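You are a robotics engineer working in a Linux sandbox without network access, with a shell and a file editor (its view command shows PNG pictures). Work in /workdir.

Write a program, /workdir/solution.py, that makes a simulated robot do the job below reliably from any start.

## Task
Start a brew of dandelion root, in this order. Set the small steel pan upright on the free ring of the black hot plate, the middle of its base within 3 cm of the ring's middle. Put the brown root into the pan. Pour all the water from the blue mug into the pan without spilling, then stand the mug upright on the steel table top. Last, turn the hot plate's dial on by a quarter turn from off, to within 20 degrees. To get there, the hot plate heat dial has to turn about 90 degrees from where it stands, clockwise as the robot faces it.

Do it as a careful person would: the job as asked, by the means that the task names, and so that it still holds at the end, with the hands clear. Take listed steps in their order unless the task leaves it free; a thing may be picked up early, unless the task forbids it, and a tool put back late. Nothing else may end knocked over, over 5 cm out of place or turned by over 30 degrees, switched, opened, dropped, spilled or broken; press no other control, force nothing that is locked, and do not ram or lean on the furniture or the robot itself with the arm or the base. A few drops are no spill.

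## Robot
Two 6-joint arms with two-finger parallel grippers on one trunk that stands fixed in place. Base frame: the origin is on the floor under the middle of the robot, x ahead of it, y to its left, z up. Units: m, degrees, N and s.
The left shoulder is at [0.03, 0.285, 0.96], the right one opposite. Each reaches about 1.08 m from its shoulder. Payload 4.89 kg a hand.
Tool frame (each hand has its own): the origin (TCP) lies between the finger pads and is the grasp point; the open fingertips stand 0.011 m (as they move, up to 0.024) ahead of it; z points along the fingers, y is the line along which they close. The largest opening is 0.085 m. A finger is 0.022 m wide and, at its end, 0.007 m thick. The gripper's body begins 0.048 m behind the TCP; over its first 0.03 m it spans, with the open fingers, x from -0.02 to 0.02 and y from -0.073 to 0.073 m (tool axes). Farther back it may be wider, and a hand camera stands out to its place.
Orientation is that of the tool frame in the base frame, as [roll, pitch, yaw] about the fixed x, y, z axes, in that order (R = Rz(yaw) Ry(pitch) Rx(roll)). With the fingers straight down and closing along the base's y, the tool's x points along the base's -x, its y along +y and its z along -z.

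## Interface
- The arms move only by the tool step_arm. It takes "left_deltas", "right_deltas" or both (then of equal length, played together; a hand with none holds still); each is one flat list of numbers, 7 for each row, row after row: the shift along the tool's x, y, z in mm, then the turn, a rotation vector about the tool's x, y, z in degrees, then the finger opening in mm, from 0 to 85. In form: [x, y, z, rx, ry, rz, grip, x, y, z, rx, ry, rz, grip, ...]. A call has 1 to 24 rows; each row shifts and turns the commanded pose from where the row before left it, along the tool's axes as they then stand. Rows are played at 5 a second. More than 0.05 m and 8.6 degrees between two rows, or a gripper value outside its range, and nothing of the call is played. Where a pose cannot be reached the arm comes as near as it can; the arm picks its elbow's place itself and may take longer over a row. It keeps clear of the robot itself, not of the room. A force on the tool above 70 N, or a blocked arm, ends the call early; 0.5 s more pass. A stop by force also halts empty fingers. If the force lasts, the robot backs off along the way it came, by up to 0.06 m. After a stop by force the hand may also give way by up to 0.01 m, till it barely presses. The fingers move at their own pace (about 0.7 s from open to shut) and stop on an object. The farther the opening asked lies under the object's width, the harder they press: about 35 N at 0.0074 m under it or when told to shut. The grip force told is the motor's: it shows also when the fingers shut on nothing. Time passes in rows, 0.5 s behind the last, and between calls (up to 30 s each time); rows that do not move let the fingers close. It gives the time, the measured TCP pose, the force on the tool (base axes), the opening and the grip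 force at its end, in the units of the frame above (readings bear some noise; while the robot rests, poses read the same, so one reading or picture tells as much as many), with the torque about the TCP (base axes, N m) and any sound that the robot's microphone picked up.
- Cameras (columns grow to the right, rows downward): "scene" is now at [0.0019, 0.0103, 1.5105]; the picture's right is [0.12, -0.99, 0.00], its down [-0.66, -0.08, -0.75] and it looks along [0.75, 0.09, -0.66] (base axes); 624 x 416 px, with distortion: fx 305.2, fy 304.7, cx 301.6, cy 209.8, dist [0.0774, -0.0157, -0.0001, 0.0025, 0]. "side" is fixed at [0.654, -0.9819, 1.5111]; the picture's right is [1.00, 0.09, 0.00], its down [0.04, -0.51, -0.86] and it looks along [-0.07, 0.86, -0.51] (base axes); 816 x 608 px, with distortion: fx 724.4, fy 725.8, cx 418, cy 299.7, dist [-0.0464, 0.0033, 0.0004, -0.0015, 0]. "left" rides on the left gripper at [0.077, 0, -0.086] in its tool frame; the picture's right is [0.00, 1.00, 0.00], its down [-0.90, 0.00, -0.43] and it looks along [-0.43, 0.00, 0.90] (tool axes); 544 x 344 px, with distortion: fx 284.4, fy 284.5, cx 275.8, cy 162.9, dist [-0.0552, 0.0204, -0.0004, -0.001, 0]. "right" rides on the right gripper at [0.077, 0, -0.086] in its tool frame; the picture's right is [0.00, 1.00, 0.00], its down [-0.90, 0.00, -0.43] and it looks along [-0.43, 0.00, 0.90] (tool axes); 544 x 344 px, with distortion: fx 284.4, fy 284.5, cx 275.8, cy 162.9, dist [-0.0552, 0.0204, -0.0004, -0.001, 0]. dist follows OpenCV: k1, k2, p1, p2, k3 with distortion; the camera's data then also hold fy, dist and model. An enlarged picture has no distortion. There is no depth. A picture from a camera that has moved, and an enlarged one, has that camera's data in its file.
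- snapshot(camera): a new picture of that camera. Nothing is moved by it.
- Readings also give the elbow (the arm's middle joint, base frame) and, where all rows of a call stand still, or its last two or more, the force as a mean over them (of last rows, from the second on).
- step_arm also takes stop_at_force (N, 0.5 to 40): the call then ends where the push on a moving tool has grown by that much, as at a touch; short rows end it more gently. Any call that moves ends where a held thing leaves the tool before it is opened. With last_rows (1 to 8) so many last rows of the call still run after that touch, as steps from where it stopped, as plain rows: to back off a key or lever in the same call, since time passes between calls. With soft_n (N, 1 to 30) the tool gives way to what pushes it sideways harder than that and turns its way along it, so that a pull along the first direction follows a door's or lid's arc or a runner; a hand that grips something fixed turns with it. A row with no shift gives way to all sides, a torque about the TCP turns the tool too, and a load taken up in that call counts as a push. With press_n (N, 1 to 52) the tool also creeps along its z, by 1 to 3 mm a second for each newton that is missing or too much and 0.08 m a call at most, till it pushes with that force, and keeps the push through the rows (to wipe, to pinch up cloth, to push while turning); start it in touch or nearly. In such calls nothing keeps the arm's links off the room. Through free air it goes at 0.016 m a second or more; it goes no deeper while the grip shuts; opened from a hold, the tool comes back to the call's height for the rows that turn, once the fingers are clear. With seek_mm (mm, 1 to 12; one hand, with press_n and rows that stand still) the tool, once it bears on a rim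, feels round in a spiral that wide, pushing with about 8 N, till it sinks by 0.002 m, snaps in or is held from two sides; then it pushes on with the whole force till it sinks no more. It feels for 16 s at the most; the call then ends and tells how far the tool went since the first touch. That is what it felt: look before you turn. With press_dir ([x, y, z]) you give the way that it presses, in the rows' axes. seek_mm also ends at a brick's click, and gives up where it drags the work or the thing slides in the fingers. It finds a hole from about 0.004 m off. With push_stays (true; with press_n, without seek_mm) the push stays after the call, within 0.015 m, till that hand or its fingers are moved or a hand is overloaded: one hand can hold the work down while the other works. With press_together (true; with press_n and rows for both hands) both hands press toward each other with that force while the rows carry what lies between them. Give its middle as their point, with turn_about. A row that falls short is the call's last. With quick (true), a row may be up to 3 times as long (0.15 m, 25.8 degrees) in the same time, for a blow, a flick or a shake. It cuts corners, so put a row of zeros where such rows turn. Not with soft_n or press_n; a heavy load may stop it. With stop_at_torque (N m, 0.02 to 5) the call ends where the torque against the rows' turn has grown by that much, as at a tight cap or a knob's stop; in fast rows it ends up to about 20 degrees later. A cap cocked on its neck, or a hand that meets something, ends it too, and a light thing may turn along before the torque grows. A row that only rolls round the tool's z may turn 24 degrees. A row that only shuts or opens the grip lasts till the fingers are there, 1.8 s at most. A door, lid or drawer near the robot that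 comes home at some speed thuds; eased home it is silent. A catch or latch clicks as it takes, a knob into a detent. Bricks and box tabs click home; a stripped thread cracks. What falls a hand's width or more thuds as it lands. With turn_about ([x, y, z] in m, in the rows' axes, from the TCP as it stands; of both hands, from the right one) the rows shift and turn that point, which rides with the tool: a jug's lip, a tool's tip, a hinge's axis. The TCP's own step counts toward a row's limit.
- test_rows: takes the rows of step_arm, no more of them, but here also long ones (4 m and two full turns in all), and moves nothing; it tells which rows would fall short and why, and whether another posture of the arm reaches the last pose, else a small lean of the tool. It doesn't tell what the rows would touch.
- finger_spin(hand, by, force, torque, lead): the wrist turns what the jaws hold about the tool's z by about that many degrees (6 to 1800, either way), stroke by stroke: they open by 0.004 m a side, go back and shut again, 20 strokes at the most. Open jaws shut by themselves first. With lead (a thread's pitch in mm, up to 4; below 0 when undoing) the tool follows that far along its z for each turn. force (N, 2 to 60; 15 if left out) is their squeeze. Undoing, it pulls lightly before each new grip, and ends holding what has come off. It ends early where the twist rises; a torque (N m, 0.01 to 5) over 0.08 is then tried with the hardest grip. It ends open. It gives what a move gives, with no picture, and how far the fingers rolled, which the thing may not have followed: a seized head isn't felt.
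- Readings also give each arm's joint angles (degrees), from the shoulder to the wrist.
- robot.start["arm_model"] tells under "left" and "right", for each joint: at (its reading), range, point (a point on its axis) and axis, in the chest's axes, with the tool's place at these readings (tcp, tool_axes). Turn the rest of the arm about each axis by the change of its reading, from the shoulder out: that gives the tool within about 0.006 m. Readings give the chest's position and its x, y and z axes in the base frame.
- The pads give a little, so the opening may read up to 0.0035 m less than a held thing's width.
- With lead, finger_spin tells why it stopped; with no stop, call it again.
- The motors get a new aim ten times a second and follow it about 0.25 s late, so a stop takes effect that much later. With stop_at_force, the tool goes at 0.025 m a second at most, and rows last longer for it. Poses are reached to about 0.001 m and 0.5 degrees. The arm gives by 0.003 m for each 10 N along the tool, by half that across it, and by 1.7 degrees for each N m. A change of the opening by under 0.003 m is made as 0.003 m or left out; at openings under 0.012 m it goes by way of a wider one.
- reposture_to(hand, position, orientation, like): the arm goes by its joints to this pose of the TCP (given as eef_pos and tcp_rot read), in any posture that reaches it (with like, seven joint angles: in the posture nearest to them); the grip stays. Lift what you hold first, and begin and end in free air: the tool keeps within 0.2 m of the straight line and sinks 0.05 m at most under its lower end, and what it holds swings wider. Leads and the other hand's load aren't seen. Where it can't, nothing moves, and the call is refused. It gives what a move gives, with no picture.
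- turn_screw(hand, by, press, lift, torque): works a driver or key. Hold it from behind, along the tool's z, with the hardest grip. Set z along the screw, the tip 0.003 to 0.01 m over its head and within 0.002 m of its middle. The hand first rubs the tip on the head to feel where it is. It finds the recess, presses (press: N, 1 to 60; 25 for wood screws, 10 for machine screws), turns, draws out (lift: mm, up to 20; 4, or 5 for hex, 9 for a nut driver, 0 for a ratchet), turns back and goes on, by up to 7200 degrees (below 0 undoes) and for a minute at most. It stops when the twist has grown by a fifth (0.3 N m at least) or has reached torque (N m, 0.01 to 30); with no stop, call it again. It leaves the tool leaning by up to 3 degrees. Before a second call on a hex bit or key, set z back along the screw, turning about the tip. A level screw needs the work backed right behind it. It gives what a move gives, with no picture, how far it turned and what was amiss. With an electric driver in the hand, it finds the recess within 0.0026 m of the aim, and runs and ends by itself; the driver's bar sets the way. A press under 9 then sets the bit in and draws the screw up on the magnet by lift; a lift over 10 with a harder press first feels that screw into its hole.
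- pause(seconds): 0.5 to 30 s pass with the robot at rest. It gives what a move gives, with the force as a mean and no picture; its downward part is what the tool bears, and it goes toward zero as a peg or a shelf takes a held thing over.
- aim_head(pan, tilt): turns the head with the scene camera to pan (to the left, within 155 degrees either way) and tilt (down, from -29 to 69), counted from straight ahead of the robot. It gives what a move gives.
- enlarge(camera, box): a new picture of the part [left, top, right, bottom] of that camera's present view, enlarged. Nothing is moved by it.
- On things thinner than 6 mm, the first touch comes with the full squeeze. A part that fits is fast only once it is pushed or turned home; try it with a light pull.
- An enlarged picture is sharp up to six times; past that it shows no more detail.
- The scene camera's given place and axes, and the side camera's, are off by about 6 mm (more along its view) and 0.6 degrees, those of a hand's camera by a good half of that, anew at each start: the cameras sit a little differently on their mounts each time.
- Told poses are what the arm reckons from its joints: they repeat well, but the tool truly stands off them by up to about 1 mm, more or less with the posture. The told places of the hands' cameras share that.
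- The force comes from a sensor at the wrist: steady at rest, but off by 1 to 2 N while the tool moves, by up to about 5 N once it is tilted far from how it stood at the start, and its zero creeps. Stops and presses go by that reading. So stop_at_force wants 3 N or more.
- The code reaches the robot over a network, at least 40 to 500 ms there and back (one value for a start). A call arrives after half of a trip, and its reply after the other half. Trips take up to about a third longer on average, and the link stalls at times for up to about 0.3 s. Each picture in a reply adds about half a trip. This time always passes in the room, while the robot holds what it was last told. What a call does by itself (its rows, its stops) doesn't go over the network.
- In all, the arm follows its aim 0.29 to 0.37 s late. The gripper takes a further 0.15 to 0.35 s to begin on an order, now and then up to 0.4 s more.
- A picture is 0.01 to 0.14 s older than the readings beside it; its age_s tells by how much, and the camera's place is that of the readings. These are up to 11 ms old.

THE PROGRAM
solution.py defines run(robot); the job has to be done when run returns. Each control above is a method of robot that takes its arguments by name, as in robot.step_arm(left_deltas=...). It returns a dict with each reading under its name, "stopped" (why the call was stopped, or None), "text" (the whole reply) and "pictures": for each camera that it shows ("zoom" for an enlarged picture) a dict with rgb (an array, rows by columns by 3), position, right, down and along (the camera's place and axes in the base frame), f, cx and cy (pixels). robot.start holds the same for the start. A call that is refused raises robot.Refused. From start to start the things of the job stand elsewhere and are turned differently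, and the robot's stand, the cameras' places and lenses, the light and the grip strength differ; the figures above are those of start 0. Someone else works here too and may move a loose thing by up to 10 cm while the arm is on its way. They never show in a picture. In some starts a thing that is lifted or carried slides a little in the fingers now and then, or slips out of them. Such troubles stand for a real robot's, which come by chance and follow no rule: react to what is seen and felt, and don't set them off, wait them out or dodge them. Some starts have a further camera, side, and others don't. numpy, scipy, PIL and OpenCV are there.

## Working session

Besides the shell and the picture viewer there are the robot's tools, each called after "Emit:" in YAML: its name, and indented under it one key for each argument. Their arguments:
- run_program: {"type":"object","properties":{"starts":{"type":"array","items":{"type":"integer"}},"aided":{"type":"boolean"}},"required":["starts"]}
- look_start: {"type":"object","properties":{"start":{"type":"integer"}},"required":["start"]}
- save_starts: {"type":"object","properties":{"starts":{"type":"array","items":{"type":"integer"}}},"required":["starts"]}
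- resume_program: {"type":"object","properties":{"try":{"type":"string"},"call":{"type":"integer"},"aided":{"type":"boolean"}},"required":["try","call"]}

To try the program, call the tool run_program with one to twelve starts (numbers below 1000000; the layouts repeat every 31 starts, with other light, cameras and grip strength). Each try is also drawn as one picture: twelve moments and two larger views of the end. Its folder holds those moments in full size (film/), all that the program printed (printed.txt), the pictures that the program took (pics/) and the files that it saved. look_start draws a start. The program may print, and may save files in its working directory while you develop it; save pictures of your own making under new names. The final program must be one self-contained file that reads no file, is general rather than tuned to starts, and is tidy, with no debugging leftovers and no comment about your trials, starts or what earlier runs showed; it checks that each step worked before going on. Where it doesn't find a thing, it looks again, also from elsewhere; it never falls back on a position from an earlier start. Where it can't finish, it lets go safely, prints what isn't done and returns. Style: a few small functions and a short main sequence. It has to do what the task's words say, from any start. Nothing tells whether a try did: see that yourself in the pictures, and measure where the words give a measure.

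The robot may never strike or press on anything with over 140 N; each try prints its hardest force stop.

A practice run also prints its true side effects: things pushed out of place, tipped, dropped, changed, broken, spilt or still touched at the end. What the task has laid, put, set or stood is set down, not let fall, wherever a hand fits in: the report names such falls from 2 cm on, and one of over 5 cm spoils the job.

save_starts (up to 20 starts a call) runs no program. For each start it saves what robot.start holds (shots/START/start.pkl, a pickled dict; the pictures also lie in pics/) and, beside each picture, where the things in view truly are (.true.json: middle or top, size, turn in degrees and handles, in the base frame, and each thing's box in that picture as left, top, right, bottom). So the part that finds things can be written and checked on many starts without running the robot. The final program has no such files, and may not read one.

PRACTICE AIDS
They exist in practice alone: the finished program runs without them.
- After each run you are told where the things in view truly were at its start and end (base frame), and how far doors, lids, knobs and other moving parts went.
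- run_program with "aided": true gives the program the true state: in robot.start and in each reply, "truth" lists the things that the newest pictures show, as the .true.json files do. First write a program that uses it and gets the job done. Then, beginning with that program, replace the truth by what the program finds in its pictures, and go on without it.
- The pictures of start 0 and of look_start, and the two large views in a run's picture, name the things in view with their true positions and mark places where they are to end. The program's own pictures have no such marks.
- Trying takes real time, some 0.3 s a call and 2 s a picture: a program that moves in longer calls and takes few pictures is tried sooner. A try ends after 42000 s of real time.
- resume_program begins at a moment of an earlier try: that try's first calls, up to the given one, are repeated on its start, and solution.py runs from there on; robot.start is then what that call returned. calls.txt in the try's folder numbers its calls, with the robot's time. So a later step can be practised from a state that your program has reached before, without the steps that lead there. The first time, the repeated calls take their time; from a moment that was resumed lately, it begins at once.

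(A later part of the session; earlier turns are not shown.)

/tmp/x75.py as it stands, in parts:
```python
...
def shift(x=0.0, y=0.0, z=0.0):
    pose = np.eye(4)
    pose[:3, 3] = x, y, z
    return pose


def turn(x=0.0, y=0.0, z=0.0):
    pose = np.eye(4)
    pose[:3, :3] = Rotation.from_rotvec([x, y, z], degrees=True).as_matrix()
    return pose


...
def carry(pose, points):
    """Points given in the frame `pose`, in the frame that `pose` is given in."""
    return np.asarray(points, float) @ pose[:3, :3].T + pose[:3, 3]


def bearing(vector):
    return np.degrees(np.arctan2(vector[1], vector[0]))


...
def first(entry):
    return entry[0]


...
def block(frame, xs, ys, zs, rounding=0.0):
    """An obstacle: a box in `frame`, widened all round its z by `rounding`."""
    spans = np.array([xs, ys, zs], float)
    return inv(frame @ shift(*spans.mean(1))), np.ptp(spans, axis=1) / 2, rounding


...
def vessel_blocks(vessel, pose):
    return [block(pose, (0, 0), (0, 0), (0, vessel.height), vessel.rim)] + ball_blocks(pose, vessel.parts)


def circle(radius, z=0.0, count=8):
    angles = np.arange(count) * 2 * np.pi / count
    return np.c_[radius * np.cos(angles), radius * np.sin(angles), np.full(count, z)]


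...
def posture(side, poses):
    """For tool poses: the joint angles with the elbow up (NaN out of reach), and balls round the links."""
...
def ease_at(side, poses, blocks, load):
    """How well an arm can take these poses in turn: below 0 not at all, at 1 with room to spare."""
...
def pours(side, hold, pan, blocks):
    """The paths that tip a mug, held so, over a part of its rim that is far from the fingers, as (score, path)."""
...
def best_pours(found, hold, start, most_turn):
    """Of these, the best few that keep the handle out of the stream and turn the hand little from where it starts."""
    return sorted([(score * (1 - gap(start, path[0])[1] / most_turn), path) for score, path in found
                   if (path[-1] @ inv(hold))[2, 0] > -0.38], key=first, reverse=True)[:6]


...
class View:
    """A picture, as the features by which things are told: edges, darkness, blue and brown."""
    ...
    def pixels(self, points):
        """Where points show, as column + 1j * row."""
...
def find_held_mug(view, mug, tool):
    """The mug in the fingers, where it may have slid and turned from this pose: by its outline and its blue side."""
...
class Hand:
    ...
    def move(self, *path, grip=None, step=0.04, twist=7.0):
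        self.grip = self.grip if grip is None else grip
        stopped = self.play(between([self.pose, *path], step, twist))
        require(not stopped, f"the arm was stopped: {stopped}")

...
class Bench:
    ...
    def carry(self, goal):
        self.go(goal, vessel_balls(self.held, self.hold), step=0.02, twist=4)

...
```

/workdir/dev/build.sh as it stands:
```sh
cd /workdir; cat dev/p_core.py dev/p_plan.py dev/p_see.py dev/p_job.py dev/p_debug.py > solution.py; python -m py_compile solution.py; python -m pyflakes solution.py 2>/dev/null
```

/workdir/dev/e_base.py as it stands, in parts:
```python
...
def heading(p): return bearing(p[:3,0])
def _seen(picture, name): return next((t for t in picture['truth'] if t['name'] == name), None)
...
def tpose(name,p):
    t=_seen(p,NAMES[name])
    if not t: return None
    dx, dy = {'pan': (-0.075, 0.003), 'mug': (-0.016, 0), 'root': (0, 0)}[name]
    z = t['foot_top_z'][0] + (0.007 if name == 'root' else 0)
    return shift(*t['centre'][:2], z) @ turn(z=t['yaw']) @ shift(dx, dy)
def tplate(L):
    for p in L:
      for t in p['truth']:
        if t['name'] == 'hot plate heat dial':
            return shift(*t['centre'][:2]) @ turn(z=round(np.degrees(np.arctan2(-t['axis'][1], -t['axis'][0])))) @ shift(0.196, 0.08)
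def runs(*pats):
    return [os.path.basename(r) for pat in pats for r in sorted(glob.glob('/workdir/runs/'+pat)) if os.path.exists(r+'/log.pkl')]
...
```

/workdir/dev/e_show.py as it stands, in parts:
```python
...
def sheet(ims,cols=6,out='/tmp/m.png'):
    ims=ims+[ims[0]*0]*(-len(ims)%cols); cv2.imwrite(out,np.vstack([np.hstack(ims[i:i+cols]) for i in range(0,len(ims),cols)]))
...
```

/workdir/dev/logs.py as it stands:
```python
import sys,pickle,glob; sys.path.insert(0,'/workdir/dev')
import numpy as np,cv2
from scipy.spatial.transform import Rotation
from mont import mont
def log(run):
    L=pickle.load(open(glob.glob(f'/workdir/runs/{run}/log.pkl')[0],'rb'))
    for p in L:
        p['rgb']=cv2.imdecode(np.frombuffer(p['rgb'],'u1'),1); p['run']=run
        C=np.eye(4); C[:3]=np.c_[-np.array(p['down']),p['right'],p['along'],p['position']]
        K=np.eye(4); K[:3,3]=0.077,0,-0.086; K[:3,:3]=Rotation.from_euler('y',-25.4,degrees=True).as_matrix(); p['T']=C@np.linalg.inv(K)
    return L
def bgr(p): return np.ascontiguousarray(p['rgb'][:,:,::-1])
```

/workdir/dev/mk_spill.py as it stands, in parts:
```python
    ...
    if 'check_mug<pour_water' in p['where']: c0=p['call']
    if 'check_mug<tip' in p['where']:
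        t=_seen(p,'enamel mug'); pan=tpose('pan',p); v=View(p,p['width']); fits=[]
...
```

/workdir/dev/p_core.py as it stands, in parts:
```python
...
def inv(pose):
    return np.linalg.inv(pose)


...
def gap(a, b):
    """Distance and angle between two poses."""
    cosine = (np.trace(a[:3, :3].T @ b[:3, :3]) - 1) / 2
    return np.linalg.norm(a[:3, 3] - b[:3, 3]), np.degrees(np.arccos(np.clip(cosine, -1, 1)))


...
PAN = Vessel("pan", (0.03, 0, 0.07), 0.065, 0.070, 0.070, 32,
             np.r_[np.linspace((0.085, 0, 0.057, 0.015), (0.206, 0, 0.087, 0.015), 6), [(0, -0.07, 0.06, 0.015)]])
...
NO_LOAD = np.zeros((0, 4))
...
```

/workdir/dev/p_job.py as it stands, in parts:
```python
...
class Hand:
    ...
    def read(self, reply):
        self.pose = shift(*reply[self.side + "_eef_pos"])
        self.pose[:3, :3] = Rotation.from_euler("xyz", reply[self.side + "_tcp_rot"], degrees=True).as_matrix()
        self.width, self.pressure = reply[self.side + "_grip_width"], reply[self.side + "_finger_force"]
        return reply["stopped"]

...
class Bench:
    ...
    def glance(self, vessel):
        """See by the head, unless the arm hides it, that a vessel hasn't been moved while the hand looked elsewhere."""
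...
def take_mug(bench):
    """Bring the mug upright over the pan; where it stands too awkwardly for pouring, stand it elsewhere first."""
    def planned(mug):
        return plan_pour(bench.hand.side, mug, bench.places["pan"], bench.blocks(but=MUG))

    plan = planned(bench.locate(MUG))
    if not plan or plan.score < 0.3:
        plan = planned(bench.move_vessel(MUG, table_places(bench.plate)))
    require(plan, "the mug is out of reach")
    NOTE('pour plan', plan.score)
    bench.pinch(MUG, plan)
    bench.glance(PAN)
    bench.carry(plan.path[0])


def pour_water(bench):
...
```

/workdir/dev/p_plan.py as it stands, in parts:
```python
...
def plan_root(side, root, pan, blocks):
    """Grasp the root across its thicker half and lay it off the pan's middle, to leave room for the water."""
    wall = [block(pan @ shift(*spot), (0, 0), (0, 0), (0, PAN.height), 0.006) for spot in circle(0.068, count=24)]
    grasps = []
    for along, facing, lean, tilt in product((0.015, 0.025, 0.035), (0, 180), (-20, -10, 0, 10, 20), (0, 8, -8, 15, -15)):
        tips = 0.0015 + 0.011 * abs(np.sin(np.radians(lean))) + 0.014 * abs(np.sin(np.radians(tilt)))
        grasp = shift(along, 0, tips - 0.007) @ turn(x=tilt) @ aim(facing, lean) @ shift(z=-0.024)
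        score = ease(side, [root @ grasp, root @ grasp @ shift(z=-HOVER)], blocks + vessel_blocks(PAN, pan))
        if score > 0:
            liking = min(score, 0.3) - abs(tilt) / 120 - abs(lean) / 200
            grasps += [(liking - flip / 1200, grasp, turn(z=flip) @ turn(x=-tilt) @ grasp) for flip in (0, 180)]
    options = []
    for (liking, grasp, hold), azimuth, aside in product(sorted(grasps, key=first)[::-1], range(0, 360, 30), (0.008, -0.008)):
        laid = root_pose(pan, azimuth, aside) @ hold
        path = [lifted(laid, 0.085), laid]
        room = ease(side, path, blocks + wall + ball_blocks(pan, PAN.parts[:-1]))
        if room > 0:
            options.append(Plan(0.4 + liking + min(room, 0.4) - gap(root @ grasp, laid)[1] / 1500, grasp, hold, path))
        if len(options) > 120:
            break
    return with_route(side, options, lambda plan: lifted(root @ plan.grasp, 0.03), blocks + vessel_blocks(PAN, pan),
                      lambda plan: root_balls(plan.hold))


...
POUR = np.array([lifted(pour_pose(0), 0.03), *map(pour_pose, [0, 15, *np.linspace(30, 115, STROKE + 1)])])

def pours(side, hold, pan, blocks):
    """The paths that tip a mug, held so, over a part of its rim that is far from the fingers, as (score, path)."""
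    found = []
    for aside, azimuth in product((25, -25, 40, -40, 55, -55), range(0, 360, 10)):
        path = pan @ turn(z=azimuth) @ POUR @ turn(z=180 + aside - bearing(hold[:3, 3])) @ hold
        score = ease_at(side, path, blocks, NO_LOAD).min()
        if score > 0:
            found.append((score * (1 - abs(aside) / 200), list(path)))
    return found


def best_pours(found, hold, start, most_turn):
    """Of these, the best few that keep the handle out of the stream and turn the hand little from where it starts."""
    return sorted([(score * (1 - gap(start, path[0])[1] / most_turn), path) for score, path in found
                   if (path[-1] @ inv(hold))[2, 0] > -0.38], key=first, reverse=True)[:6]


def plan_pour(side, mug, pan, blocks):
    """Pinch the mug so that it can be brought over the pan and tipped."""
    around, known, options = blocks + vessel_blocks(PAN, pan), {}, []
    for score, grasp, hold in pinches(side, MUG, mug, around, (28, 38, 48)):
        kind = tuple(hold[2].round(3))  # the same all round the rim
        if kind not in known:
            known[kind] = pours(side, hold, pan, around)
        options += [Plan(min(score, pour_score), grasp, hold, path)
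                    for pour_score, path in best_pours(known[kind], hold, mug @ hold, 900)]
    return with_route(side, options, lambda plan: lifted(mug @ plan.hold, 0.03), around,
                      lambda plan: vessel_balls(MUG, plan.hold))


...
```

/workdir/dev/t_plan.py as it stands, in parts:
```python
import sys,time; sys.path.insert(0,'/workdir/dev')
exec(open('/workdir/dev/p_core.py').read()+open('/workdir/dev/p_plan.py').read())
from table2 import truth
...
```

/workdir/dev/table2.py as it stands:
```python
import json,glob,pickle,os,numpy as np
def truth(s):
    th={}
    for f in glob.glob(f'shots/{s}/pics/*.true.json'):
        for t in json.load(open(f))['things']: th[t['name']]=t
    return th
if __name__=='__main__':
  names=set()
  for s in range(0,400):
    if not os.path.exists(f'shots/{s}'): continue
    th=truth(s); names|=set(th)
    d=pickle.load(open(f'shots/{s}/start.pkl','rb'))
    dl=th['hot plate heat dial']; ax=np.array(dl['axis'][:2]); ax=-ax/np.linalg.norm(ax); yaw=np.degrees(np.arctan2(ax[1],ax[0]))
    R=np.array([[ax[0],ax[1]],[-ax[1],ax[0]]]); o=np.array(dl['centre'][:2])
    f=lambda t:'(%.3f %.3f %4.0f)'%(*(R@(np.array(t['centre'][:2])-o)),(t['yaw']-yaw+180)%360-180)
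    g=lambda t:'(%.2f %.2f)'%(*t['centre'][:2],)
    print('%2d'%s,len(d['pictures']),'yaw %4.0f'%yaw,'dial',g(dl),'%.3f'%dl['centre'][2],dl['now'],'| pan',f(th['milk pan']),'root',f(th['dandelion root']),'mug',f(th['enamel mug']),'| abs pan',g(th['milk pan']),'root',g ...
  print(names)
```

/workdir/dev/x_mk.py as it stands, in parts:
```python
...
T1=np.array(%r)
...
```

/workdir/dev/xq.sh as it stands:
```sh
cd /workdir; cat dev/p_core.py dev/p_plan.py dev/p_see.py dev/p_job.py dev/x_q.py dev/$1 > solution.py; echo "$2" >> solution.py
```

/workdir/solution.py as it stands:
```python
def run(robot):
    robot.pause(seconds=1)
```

View /tmp/m.png

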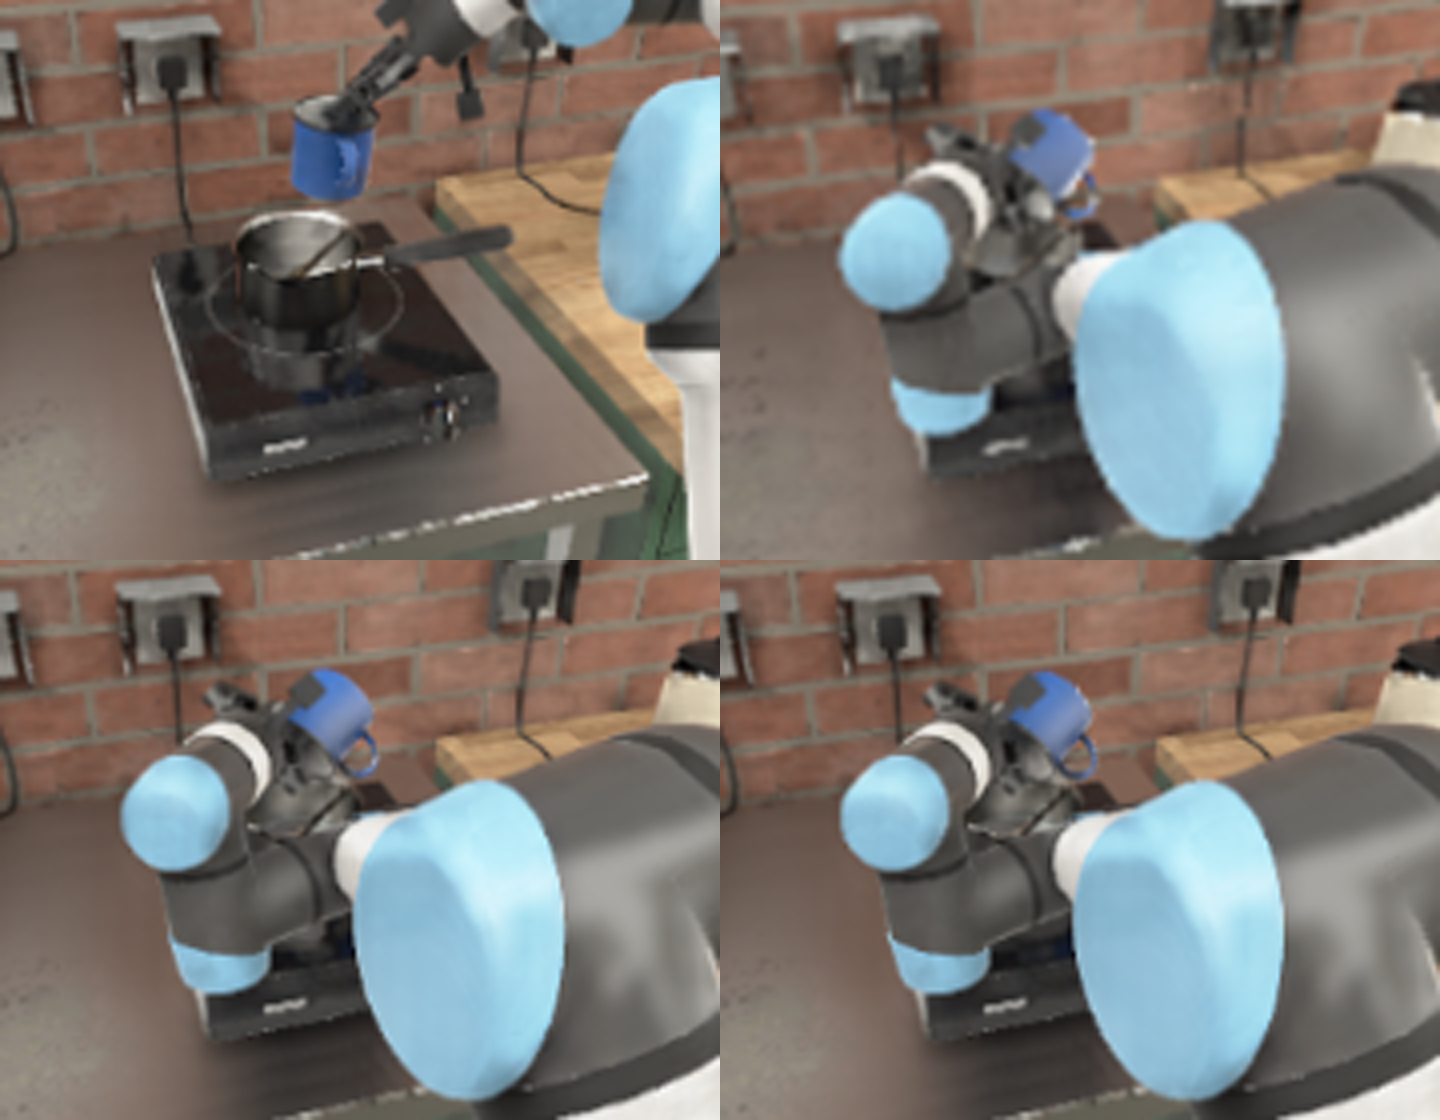

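```bash
cd /workdir && sed -i "s/'check_mug<tip'/'check_mug<pour_water'/" dev/e_lip.py && cat > dev/e_lip.py <<'E'
from e_show import *
from e_base import _seen
for r in runs(*sys.argv[1:]):
  L=log(r)
  for p in L:
    t=_seen(p,'enamel mug')
    if 'check_mug<pour_water' in p['where'] and t and t['tilt']>80:
        pan=rt=None
        for q in L:
            if q['call']<p['call'] and _seen(q,'dandelion root'): rt=_seen(q,'dandelion root')
            if q['call']<p['call'] and _seen(q,'milk pan'): pan=tpose('pan',q)
        v=View(p,p['width']); best=None
        for wall in (1,-1):
          for lean in (28,38,48):
            spot=shift(0.00008*lean,wall*MUG.wall,0.058+0.00022*lean)@turn(x=-wall*HANG)@aim(0,lean)@shift(z=-0.005); E=p['T']@inv(spot)
            if np.linalg.norm(carry(E,(0,0,.04))-t['centre'])<(best[0] if best else 9): best=np.linalg.norm(carry(E,(0,0,.04))-t['centre']),E
        P=find_held_mug(v,best[1],p['T'])
        if P is None: print(r,'none'); continue
        rim=carry(P,circle(0.043,0.08,360)); lip=rim[rim[:,2].argmin()]; d=P[:3,2]*(1,1,0); d/=np.linalg.norm(d); F=shift(*pan[:3,3])@turn(z=bearing(d))
        R=inv(F)@shift(*rt['centre'])@turn(z=rt['yaw'])
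        T=inv(F)@p['T']
        print(r[4:],'az',round(bearing(d)),'lip',(carry(inv(F),lip)*1000).round(),'tilt',round(np.degrees(np.arccos(P[2,2]))),t['tilt'],'root',(R[:3,3]*1000).round(),round(heading(R)),'off',[round(1000*carry(inv(R)@F,carry(inv(F),lip)+(k,0,0))[1]) for k in (0,.028)], 'tcp',(T[:3,3]*1000).round(),'body',(carry(T,(0,0,-0.11))*1000).round(),'cam',(carry(T,(0.08,0,-0.098))*1000).round())
E
python dev/e_lip.py '062*'; cat > /tmp/s.py <<'E'
import sys; sys.path.insert(0,'/workdir/dev')
from e_show import *
L=log('062_start75'); ims=[]
for p in L:
    if p['call']>95 and p['call']<104:
        v=View(p); xs,ys=np.meshgrid(np.linspace(0.55,1.0,600),np.linspace(-0.02,-0.47,600),indexing='ij')
        q=v.pixels(np.stack([1.55-xs,ys,0*xs+PLATE_Z],-1))
        im=cv2.remap(bgr(p),q.real.astype('f4'),q.imag.astype('f4'),cv2.INTER_CUBIC); im=cv2.convertScaleAbs(im,alpha=1.6)
        cv2.circle(im,(int((-0.02+0.244)/0.45*600),int((1.0-0.818)/0.45*600)),int(0.065/0.45*600),(0,255,0)); ims.append(im)
sheet(ims,2)
E
python /tmp/s.py
```

```text
start66 az 123 lip [-9.  1. 93.] tilt 113 111 root [ 1. 15. 39.] -27 off [208, 222] tcp [ 15. -16. 165.] body [105.  45. 182.] cam [ 53.  87. 228.]
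start67 az 108 lip [ 13.   8. 103.] tilt 103 103 root [-2.  3. 40.] -160 off [525, 497] tcp [ 20. -18. 169.] body [119.  16. 202.] cam [ 74.  57. 255.]
start68 az 122 lip [-10.   2.  92.] tilt 115 112 root [ 6.  2. 45.] 147 off [-270, -281] tcp [ 14. -24. 160.] body [109.  24. 186.] cam [ 61.  63. 239.]
start69 az -113 lip [-11.  -5.  91.] tilt 115 115 root [-11.  -6.  45.] -39 off [343, 317] tcp [ 12.  12. 163.] body [104. -46. 176.] cam [ 55. -89. 224.]
start70 az 128 lip [-16.  -2.  92.] tilt 114 111 root [ 1. -9. 39.] 149 off [-289, -299] tcp [  6. -27. 162.] body [ 93.  38. 182.] cam [ 38.  76. 227.]
start71 az 131 lip [-9. -4. 93.] tilt 114 114 root [ 7.  4. 45.] 137 off [-432, -435] tcp [ 14. -19. 161.] body [100.  49. 166.] cam [ 46.  95. 205.]
start72 az 113 lip [-10.  -0.  93.] tilt 115 113 root [ 4. -5. 39.] 101 off [-800, -794] tcp [ 17. -19. 163.] body [108.  40. 182.] cam [ 57.  81. 229.]
start73 az 118 lip [-8. -0. 92.] tilt 114 114 root [-0. 12. 39.] -27 off [176, 193] tcp [ 15. -23. 158.] body [106.  35. 176.] cam [ 56.  77. 223.]
start74 az 124 lip [-10.   1.  92.] tilt 114 113 root [-7. 16. 40.] 2 off [-202, -179] tcp [ 13. -17. 164.] body [104.  45. 177.] cam [ 52.  90. 220.]
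start75 az 124 lip [-18.   0.  88.] tilt 116 112 root [-3.  8. 39.] -24 off [101, 115] tcp [  1. -27. 155.] body [ 98.  20. 174.] cam [ 55.  60. 228.]
start76 az -88 lip [ 3. -1. 94.] tilt 109 108 root [-1. -4. 45.] 105 off [-257, -251] tcp [ 10.  28. 162.] body [107. -21. 179.] cam [ 61. -67. 228.]
start77 az -103 lip [-11.   3.  92.] tilt 115 115 root [15.  1. 47.] -141 off [616, 633] tcp [  8.  29. 160.] body [ 98. -33. 163.] cam [ 49. -81. 206.]
```

View /tmp/m.png

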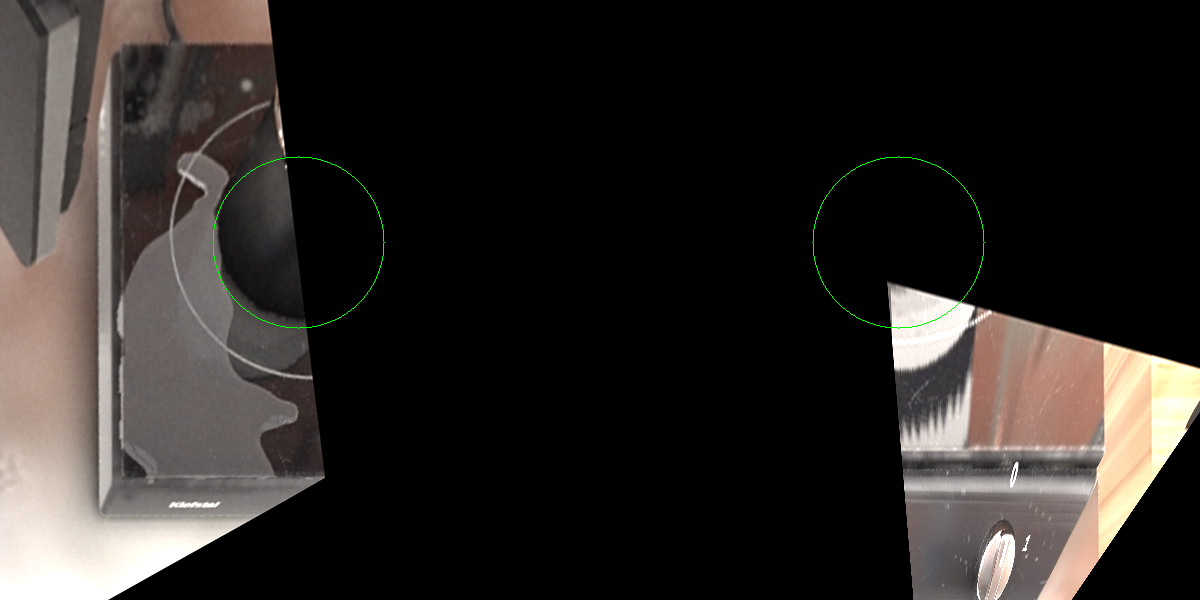

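```bash
cd /workdir && cp /tmp/x75.py solution.py && cat runs/062_start75/printed.txt | head; ls runs/062_start75/ runs/063_start75/
```

```text
the pan stands off the ring. I'll try again.
the pan seems to have been moved. I'll try again.
runs/062_start75/:
calls.txt
debug.txt
film
film.png
log.pkl
pics
printed.txt
solution.py

runs/063_start75/:
calls.txt
film
film.png
printed.txt
solution.py
```

Emit:
resume_program:
  try: "062_start75"
  call: 86

```text
start 75: the program ran to its end; ended at 196 s after 3 calls; force stops 0; side effects: mug tipped; mug is still touched; picture: runs/065_start75/film.png
truly, at the start (base frame, m): milk pan middle [0.702, 0.083, 0.949], turned 180.0 degrees; hot plate top [0.815, -0.25, 0.965], turned -90.0 degrees; dandelion root middle [0.57, -0.2, 0.908], turned 80.0 degrees; enamel mug middle [0.596, 0.261, 0.94], turned 119.0 degrees; cooking table top top [0.824, 0.1, 0.9], turned -90.0 degrees; hot plate heat dial middle [0.619, -0.33, 0.937], turned to 210.0 degrees (shut 210.0, open 0.0); mini oven temperature dial middle [0.683, 0.219, 1.092], turned to -0.0 degrees (shut 0.0, open 270.0); mini oven timer dial middle [0.683, 0.219, 0.994], turned to -0.0 degrees (shut 0.0, open 270.0); mini oven door middle [0.697, 0.439, 1.043], turned to -0.0 degrees (shut 0.0, open 88.0)
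truly, at the end (base frame, m): milk pan middle [0.784, -0.311, 1.014], turned -114.0 degrees; dandelion root middle [0.812, -0.251, 1.004], turned 100.0 degrees; enamel mug middle [0.835, -0.288, 1.102], turned -136.0 degrees; cooking table top top [0.824, 0.1, 0.9], turned -90.0 degrees; hot plate heat dial middle [0.619, -0.33, 0.937], turned to 210.0 degrees (shut 210.0, open 0.0); hot plate middle [0.795, -0.25, 0.932], turned -90.0 degrees; hot plate plug middle [1.138, -0.17, 1.12], turned -90.0 degrees; hot plate cord middle [1.081, -0.186, 0.952]; mini oven plug middle [1.138, 0.06, 1.12], turned -90.0 degrees
truly, parts that move: hot plate heat dial turns from 210 (shut) to 0 (open) degrees: 210 at the start, 210 to 210 on the way, 210 at the end; mini oven temperature dial turns from 0 (shut) to 270 (open) degrees: -0 at the start, -0 to -0 on the way, -0 at the end; mini oven timer dial turns from 0 (shut) to 270 (open) degrees: -0 at the start, -0 to -0 on the way, -0 at the end; mini oven door turns from 0 (shut) to 88 (open) degrees: -0 at the start, -0 to -0 on the way, -0 at the end
[ 0.753 -0.293  0.965] 124.37004742002256 [-0.021 -0.109  0.065]
```

```bash
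cd /workdir && python dev/x_mk.py 062_start75 'pass' && cat >> solution.py <<'E'
def run(robot):
    hand=Hand(robot,'right'); hand.grip=0
    print({k:v for k,v in robot.start.items() if k.startswith('right')})
    r=robot.pause(seconds=1)
E
```

```text
resume at call 86
```

Emit:
resume_program:
  try: "062_start75"
  call: 87

```text
start 75: the program ran to its end; ended at 189 s after 1 calls; force stops 0; side effects: mug is still touched; picture: runs/066_start75/film.png
truly, at the start (base frame, m): milk pan middle [0.702, 0.083, 0.949], turned 180.0 degrees; hot plate top [0.815, -0.25, 0.965], turned -90.0 degrees; dandelion root middle [0.57, -0.2, 0.908], turned 80.0 degrees; enamel mug middle [0.596, 0.261, 0.94], turned 119.0 degrees; cooking table top top [0.824, 0.1, 0.9], turned -90.0 degrees; hot plate heat dial middle [0.619, -0.33, 0.937], turned to 210.0 degrees (shut 210.0, open 0.0); mini oven temperature dial middle [0.683, 0.219, 1.092], turned to -0.0 degrees (shut 0.0, open 270.0); mini oven timer dial middle [0.683, 0.219, 0.994], turned to -0.0 degrees (shut 0.0, open 270.0); mini oven door middle [0.697, 0.439, 1.043], turned to -0.0 degrees (shut 0.0, open 88.0)
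truly, at the end (base frame, m): milk pan middle [0.784, -0.311, 1.014], turned -114.0 degrees; dandelion root middle [0.812, -0.251, 1.004], turned 100.0 degrees; enamel mug middle [0.846, -0.303, 1.095], turned -166.0 degrees; cooking table top top [0.824, 0.1, 0.9], turned -90.0 degrees; hot plate heat dial middle [0.619, -0.33, 0.937], turned to 210.0 degrees (shut 210.0, open 0.0); hot plate middle [0.795, -0.25, 0.932], turned -90.0 degrees; hot plate plug middle [1.138, -0.17, 1.12], turned -90.0 degrees; hot plate cord middle [1.081, -0.186, 0.952]; mini oven plug middle [1.138, 0.06, 1.12], turned -90.0 degrees
truly, parts that move: hot plate heat dial turns from 210 (shut) to 0 (open) degrees: 210 at the start, 210 to 210 on the way, 210 at the end; mini oven temperature dial turns from 0 (shut) to 270 (open) degrees: -0 at the start, -0 to -0 on the way, -0 at the end; mini oven timer dial turns from 0 (shut) to 270 (open) degrees: -0 at the start, -0 to -0 on the way, -0 at the end; mini oven door turns from 0 (shut) to 88 (open) degrees: -0 at the start, -0 to -0 on the way, -0 at the end
{'right_eef_pos': [0.8835, -0.2915, 1.1429], 'right_tcp_rot': [-163.6, 20.5, -93.7], 'right_force': [-0.9, 1.4, -4.4], 'right_torque': [-0.06, -0.25, -0.09], 'right_grip_width': 0.0104, 'right_finger_force': 38.8, 'right_joint angles': [-6.3, 36.5, 0.0, 49.0, 102.1, 69.6, -86.6], 'right_elbow': [0.312, -0.4409, 1.3009], "right joints allow a turn about the tool's z of": [260.0, -80.0]}
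```

```bash
cd /workdir && python dev/x_mk.py 062_start75 'pass' && cat >> solution.py <<'E'
def run(robot):
    hand=Hand(robot,'right'); hand.grip=0
    F=shift(0.753,-0.293,0.965)@turn(z=124.37); H=inv(F@OLD1)@T1
    path=list(F@POUR@H); print(gap(hand.pose,path[-STROKE-1]))
    hand.move(*path[-STROKE:]); robot.pause(seconds=2.5)
    print(np.array([posture('right',p[None])[0][0] for p in path[-STROKE-1::2]]).round().astype(int).T)
E
```

```text
resume at call 86
```

Emit:
resume_program:
  try: "062_start75"
  call: 87

```text
start 75: the program ran to its end; ended at 196 s after 2 calls; force stops 0; side effects: mug tipped; mug is still touched; picture: runs/067_start75/film.png
truly, at the start (base frame, m): milk pan middle [0.702, 0.083, 0.949], turned 180.0 degrees; hot plate top [0.815, -0.25, 0.965], turned -90.0 degrees; dandelion root middle [0.57, -0.2, 0.908], turned 80.0 degrees; enamel mug middle [0.596, 0.261, 0.94], turned 119.0 degrees; cooking table top top [0.824, 0.1, 0.9], turned -90.0 degrees; hot plate heat dial middle [0.619, -0.33, 0.937], turned to 210.0 degrees (shut 210.0, open 0.0); mini oven temperature dial middle [0.683, 0.219, 1.092], turned to -0.0 degrees (shut 0.0, open 270.0); mini oven timer dial middle [0.683, 0.219, 0.994], turned to -0.0 degrees (shut 0.0, open 270.0); mini oven door middle [0.697, 0.439, 1.043], turned to -0.0 degrees (shut 0.0, open 88.0)
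truly, at the end (base frame, m): milk pan middle [0.784, -0.311, 1.014], turned -114.0 degrees; dandelion root middle [0.812, -0.251, 1.004], turned 100.0 degrees; enamel mug middle [0.835, -0.288, 1.101], turned -134.0 degrees; cooking table top top [0.824, 0.1, 0.9], turned -90.0 degrees; hot plate heat dial middle [0.619, -0.33, 0.937], turned to 210.0 degrees (shut 210.0, open 0.0); hot plate middle [0.795, -0.25, 0.932], turned -90.0 degrees; hot plate plug middle [1.138, -0.17, 1.12], turned -90.0 degrees; hot plate cord middle [1.081, -0.186, 0.952]; mini oven plug middle [1.138, 0.06, 1.12], turned -90.0 degrees
truly, parts that move: hot plate heat dial turns from 210 (shut) to 0 (open) degrees: 210 at the start, 210 to 210 on the way, 210 at the end; mini oven temperature dial turns from 0 (shut) to 270 (open) degrees: -0 at the start, -0 to -0 on the way, -0 at the end; mini oven timer dial turns from 0 (shut) to 270 (open) degrees: -0 at the start, -0 to -0 on the way, -0 at the end; mini oven door turns from 0 (shut) to 88 (open) degrees: -0 at the start, -0 to -0 on the way, -0 at the end
(np.float64(0.0019543020359440587), np.float64(0.8629165006646237))
[[  -6   -5   -3   -1    2    4    6    8   10   12   14   15   17]
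 [  37   34   32   31   30   29   29   30   31   33   35   38   42]
 [  49   53   57   61   66   70   73   77   80   81   82   82   81]
 [ 102  108  115  122  129  136  144  152  161  169  178  188  199]
 [  70   75   81   87   93  100  106  112  118  123  128  132  136]
 [ -87  -87  -88  -88  -90  -91  -94  -96 -100 -105 -110 -118 -126]]
```

```bash
cd /workdir && cat > dev/e_rep.py <<'E'
from e_show import *
from e_base import _seen
for r in runs(*sys.argv[1:]):
  L=log(r); plate=tplate(L)
  for p in L:
    t=_seen(p,'enamel mug')
    if 'check_mug<pour_water' in p['where'] and t and t['tilt']<50:
        for q in L:
            if q['call']<p['call'] and _seen(q,'milk pan'): pan=tpose('pan',q)
        v=View(p,p['width']); best=None
        for wall in (1,-1):
          for lean in (28,38,48):
            spot=shift(0.00008*lean,wall*MUG.wall,0.058+0.00022*lean)@turn(x=-wall*HANG)@aim(0,lean)@shift(z=-0.005); E=p['T']@inv(spot)
            if best is None or E[2,2]-3*np.linalg.norm(carry(E,(0,0,.04))-t['centre'])>best[0]: best=E[2,2]-3*np.linalg.norm(carry(E,(0,0,.04))-t['centre']),E,lean,wall
        E=best[1]@turn(z=t['yaw']-heading(best[1]))
        P=find_held_mug(v,E,p['T']); side=p['cam']
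        blocks=[block(np.eye(4), *s) for s in TRUNK] + [block(plate, *s) for s in FURNITURE]+vessel_blocks(PAN,pan)
        out=[]
        for M in (E,P):
            hold=inv(M)@p['T']; f=pours(side,hold,pan,blocks); b=best_pours(f,hold,p['T'],200)
            out.append('n%d max %.2f best %s'%(len(f),max([0]+[x[0] for x in f]),['%.2f/%.0f'%(s,gap(p['T'],pa[0])[1]) for s,pa in b[:2]]))
        D=inv(turn(z=bearing((inv(E)@p['T'])[:3,3])))@inv(E)@P@turn(z=bearing((inv(E)@p['T'])[:3,3]))
        true=carry(inv(turn(z=bearing((inv(E)@p['T'])[:3,3])))@inv(E),np.array(t['centre'])-carry(turn(z=t['yaw']),(0.016,0,0)))-(0,0,.04)
        print(r[4:],best[2:],'seen',((carry(D,(0,0,.04))-(0,0,.04))*1000).round(),Rotation.from_matrix(D[:3,:3]).as_rotvec(degrees=True).round(),'true',(true*1000).round(),t['tilt'],'|',' | '.join(out))
E
python dev/e_rep.py '062*'
```

```text
start66 (48, -1) seen [ 2.  7. -2.] [ 1. -0.  0.] true [ 2.  6. -2.] 5 | n11 max 0.80 best ['0.80/1', '0.51/9'] | n9 max 0.88 best ['0.85/5', '0.85/5']
start67 (48, -1) seen [-0. 23. -9.] [-1. -1. -0.] true [ 1.  9. -2.] 13 | n10 max 0.80 best ['0.79/1', '0.53/9'] | n4 max 0.53 best ['0.36/6', '0.13/4']
start68 (48, -1) seen [ 1.  4. -2.] [ 2. -1.  0.] true [ 3.  5. -3.] 4 | n14 max 0.88 best ['0.32/4', '0.11/14'] | n11 max 0.88 best ['0.79/4', '0.42/7']
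start69 (48, 1) seen [  2. -10.   0.] [-2.  1. -0.] true [ 1. -3. -1.] 3 | n8 max 0.84 best ['0.83/1', '0.35/11'] | n5 max 0.30 best ['0.14/15', '0.13/46']
start69 (38, 1) seen [ 4. -2. -0.] [ 7.  1. -0.] true [ 3.  3. -3.] 4 | n2 max 0.01 best ['0.00/34'] | n5 max 0.55 best ['0.52/12', '0.07/49']
start70 (48, -1) seen [-1. -5.  1.] [-2.  0.  0.] true [ 1.  5. -1.] 2 | n12 max 0.80 best ['0.78/4', '0.71/9'] | n15 max 0.80 best ['0.79/3', '0.76/9']
start71 (38, -1) seen [ 6. -7. -3.] [-8. -0.  0.] true [ 0. -3. -3.] 3 | n1 max 0.01 best ['0.01/13'] | n8 max 0.64 best ['0.63/3', '0.53/7']
start72 (48, -1) seen [ 3.  6. -4.] [0. 0. 0.] true [ 1.  3. -2.] 3 | n12 max 0.80 best ['0.78/4', '0.69/1'] | n8 max 0.88 best ['0.87/2', '0.84/8']
start73 (48, -1) seen [ 4. -0. -2.] [ 2. -0.  0.] true [ 4.  7. -4.] 3 | n12 max 0.86 best ['0.27/6', '0.20/16'] | n11 max 0.80 best ['0.40/14', '0.23/4']
start74 (48, -1) seen [ 3.  4. -0.] [ 2. -1. -0.] true [ 1.  4. -3.] 4 | n12 max 0.80 best ['0.78/5', '0.70/0'] | n10 max 0.86 best ['0.83/5', '0.77/6']
start75 (48, -1) seen [1. 0. 1.] [ 3. -0.  0.] true [ 4.  7. -4.] 5 | n12 max 0.88 best ['0.40/17', '0.27/7'] | n10 max 0.80 best ['0.47/15', '0.17/6']
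start76 (38, 1) seen [2. 6. 4.] [ 7. -0. -0.] true [ 2. -2. -1.] 2 | n49 max 0.80 best ['0.80/1', '0.76/9'] | n51 max 0.80 best ['0.77/8', '0.76/9']
start77 (38, 1) seen [ 3. 13.  3.] [7. 3. 0.] true [ 0.  1. -3.] 5 | n1 max 0.28 best ['0.27/11'] | n2 max 0.24 best ['0.24/5', '0.11/14']
```

```bash
cd /workdir && python - <<'E'
import re
p='dev/p_plan.py'; s=open(p).read()
old=s[s.index('def pours('):s.index('def plan_pour(')]
new='''def pours(side, hold, pan, blocks):
    """The paths that tip a mug, held so, over a part of its rim that is far from the fingers, as (score, path)."""
    found, across = [], bearing(-hold[:2, 1] * (hold[:2, 1] @ hold[:2, 3]))
    for aside, azimuth in product((25, -25, 40, -40, 55, -55), range(0, 360, 10)):
        path = pan @ turn(z=azimuth) @ POUR @ turn(z=aside - across) @ hold
        score = ease_at(side, path, blocks, NO_LOAD).min()
        if score > 0:
            found.append((score * (1 - abs(aside) / 200), list(path)))
    return found


def best_pours(found, hold, start, most_turn):
    """Of these, the best few that keep the handle out of the stream and turn the hand little from where it starts."""
    def liking(path):
        handle_rise = (path[-1] @ inv(hold))[2, 0]
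        return np.interp(handle_rise, (-0.6, -0.35), (0, 1)) * (1 - gap(start, path[0])[1] / most_turn)

    return sorted([(score * liking(path), path) for score, path in found], key=first, reverse=True)[:6]


'''
s=s.replace(old,new).replace('lay it off the pan\'s middle, to leave room for the water.','lay it into the pan, thick or thin end first.')
open(p,'w').write(s)
p='dev/p_job.py'; s=open(p).read()
s=s.replace('''    bench.glance(PAN)
    bench.carry(plan.path[0])
''','''    bench.carry(plan.path[0])
    bench.glance(PAN)
''')
open(p,'w').write(s)
E
python dev/e_rep.py '062*' | cut -d'|' -f2-; grep -n "def \|print" dev/t_plan.py | head; (python dev/t_plan.py $(seq 0 15) > /tmp/a.txt 2>&1 & python dev/t_plan.py $(seq 16 30) > /tmp/b.txt 2>&1; wait); cut -c1-170 /tmp/a.txt /tmp/b.txt
```

```text
 n11 max 0.80 best ['0.80/1', '0.51/9'] | n11 max 0.80 best ['0.79/1', '0.52/4']
 n9 max 0.80 best ['0.79/1', '0.52/9'] | n10 max 0.88 best ['0.79/2', '0.52/9']
 n14 max 0.88 best ['0.61/1', '0.42/11'] | n11 max 0.80 best ['0.61/2', '0.36/11']
 n8 max 0.85 best ['0.84/2', '0.33/11'] | n6 max 0.71 best ['0.69/3', '0.33/12']
 n2 max 0.00 best ['0.00/34', '0.00/12'] | n5 max 0.52 best ['0.51/4', '0.37/12']
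 n12 max 0.80 best ['0.79/4', '0.72/9'] | n14 max 0.87 best ['0.83/9', '0.79/2']
 n1 max 0.01 best ['0.01/13'] | n8 max 0.52 best ['0.51/5', '0.44/2']
 n12 max 0.80 best ['0.78/4', '0.70/1'] | n12 max 0.80 best ['0.78/4', '0.72/1']
 n12 max 0.87 best ['0.52/1', '0.36/11'] | n11 max 0.80 best ['0.53/2', '0.34/12']
 n12 max 0.80 best ['0.78/5', '0.71/0'] | n10 max 0.80 best ['0.78/6', '0.59/2']
 n12 max 0.88 best ['0.56/2', '0.51/12'] | n9 max 0.72 best ['0.52/5', '0.42/13']
 n49 max 0.80 best ['0.80/1', '0.76/9'] | n49 max 0.88 best ['0.77/7', '0.76/11']
 n1 max 0.29 best ['0.27/10'] | n3 max 0.22 best ['0.22/5', '0.09/13']
4:def heading(p): return bearing(p[:3,0])
5:def layout(s):
10:def desc(T,P):
20:    if not p: print(line.replace(' tl  0','').replace(' tl -0',''),'NONE'); continue
31:    print(line.replace(' tl  0','').replace(' tl -0',''),'%.0fs'%(time.time()-t0),flush=True)
 0 pan 0.67 at 126 ln 33 ->  95 | root 0.90 az -99 ln 20 at 0.015 > az-115 ln-13 | mug 0.72 az  -9 ln 48 > az  65 ln 48 tl  6 9s
 1 pan 0.21 at -42 ln 33 ->-120 | root 0.89 az -90 ln-20 at 0.015 > az -60 ln 13 | mug 0.65 az 102 ln 48 > az  65 ln 48 tl  7 10s
 2 pan 0.39 at  90 ln 50 ->  95 | root 0.90 az  74 ln-20 at 0.015 > az  65 ln 13 | mug 0.63 az  58 ln 48 > az -30 ln 48 tl -6 10s
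 3 pan 0.23 at -42 ln 33 ->-120 | root 0.90 az  58 ln-20 at 0.015 > az  60 ln 13 | mug 0.34 az -21 ln 48 > az  70 ln 48 tl  7 6s
 4 pan 0.40 at -42 ln 22 ->-120 | root 0.89 az-104 ln-20 at 0.015 > az -60 ln 13 | mug 0.63 az  51 ln 48 > az  70 ln 48 tl  6 3s
 5 pan 0.57 at 102 ln 42 ->  95 | root 0.84 az  75 ln  0 tl -8 at -0.035 > az 125 ln-33 | mug 0.72 az -30 ln 48 > az  65 ln 48 tl  6 5s
 6 pan 0.76 at  54 ln 10 ->-120 | root 0.90 az  98 ln-20 at 0.015 > az  90 ln 13 | mug 0.72 az -15 ln 48 > az  70 ln 48 tl  6 4s
 7 pan 0.40 at  42 ln 22 ->-120 | root 0.90 az  18 ln-20 at 0.015 > az  30 ln 13 | mug 0.65 az  53 ln 48 > az -45 ln 48 tl -7 6s
 8 pan 0.60 at 102 ln 42 ->  95 | root 0.90 az  85 ln-20 at 0.015 > az  95 ln 13 | mug 0.50 az  34 ln 48 > az  75 ln 48 tl  6 4s
 9 pan 0.21 at  90 ln 42 ->-120 | root 0.90 az  90 ln-20 at 0.015 > az  90 ln 13 | mug 0.65 az 102 ln 48 > az  65 ln 48 tl  7 5s
10 pan 0.37 at  90 ln 50 ->  95 | root 0.90 az  45 ln-20 at 0.015 > az  35 ln 13 | mug 0.65 az -59 ln 48 > az  60 ln 48 tl  6 4s
11 pan 0.67 at 102 ln 33 ->-120 | root 0.90 az -89 ln-20 at 0.015 > az -90 ln 13 | mug 0.72 az  59 ln 48 > az  70 ln 48 tl  6 5s
12 pan 0.63 at 114 ln 42 ->  95 | root 0.81 az  85 ln 21 tl-15 at 0.015 > az 125 ln-13 | mug 0.65 az  12 ln 48 > az  70 ln 48 tl  7 11s
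13 pan 0.76 at  54 ln 10 ->-120 | root 0.90 az-100 ln-20 at 0.015 > az -90 ln 13 | mug 0.72 az  -1 ln 48 > az  70 ln 48 tl  6 9s
14 pan 0.77 at 126 ln 10 ->-120 | root 0.78 az-125 ln-10 at 0.015 > az-120 ln 23 | mug 0.77 az  41 ln 38 > az  10 ln 38 tl -6 10s
15 pan 0.25 at  78 ln-33 ->  95 | root 0.90 az -49 ln-20 at 0.015 > az -55 ln 13 | mug 0.65 az  54 ln 48 > az  70 ln 48 tl  6 5s
16 pan 0.23 at -42 ln 33 ->-120 | root 0.87 az-114 ln-20 at 0.015 > az -60 ln 13 | mug 0.24 az  36 ln 48 > az  65 ln 48 tl  7 STAGE 0.78 az  24 ln 42 then 0.65 10s
17 pan 0.37 at  90 ln 50 ->  95 | root 0.89 az  95 ln-20 at 0.015 > az  65 ln 13 | mug 0.65 az  20 ln 48 > az  60 ln 48 tl  6 11s
18 pan 0.67 at 102 ln 33 ->-120 | root 0.90 az  85 ln-20 at 0.015 > az  90 ln 13 | mug 0.43 az  41 ln 48 > az  70 ln 48 tl  6 7s
19 pan 0.62 at  90 ln 33 ->-120 | root 0.90 az 146 ln-20 at 0.015 > az 120 ln 13 | mug 0.63 az  24 ln 48 > az -45 ln 48 tl -6 8s
20 pan 0.25 at  78 ln-33 ->  95 | root 0.90 az 123 ln-20 at 0.015 > az 125 ln 13 | mug 0.47 az   7 ln 38 > az  75 ln 38 tl  6 11s
21 pan 0.64 at 102 ln 42 ->-120 | root 0.85 az  80 ln-20 tl -8 at 0.015 > az  90 ln 13 | mug 0.63 az  23 ln 48 > az -45 ln 48 tl -6 16s
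22 pan 0.54 at  90 ln 42 ->  95 | root 0.89 az 126 ln-20 at 0.015 > az  95 ln 13 | mug 0.72 az  47 ln 48 > az  75 ln 48 tl  6 11s
23 pan 0.40 at -42 ln 22 ->-120 | root 0.90 az -51 ln-20 at 0.015 > az -60 ln 13 | mug 0.67 az -30 ln 48 > az  60 ln 48 tl  6 4s
24 pan 0.47 at -42 ln 10 ->-120 | root 0.90 az -75 ln-20 at 0.015 > az -60 ln 13 | mug 0.69 az   2 ln 48 > az  65 ln 48 tl  6 4s
25 pan 0.78 at 162 ln 22 ->  95 | root 0.90 az 120 ln-20 at 0.015 > az  95 ln 13 | mug 0.58 az  87 ln 48 > az -40 ln 48 tl -6 4s
26 pan 0.22 at -42 ln 33 ->-120 | root 0.85 az 106 ln-20 tl -8 at 0.015 > az  90 ln 13 | mug 0.73 az 109 ln 48 > az  75 ln 48 tl  7 5s
27 pan 0.69 at  42 ln 22 ->-120 | root 0.78 az -88 ln-10 at 0.015 > az -90 ln 23 | mug 0.70 az  90 ln 48 > az  25 ln 48 tl  7 5s
28 pan 0.18 at -42 ln 33 ->-120 | root 0.90 az -90 ln 20 at 0.015 > az -90 ln-13 | mug 0.48 az  43 ln 48 > az -45 ln 48 tl -6 4s
29 pan 0.77 at 126 ln 10 ->-120 | root 0.87 az   1 ln 10 at -0.035 > az  -0 ln-23 | mug 0.52 az -65 ln 28 > az   0 ln 28 tl  7 8s
30 pan 0.67 at  90 ln 22 ->  95 | root 0.89 az  94 ln 20 at 0.015 > az 125 ln-13 | mug 0.63 az   8 ln 48 > az -30 ln 48 tl -7 4s
```

```bash
cd /workdir && sh dev/build.sh
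```

```text
(no output)
```

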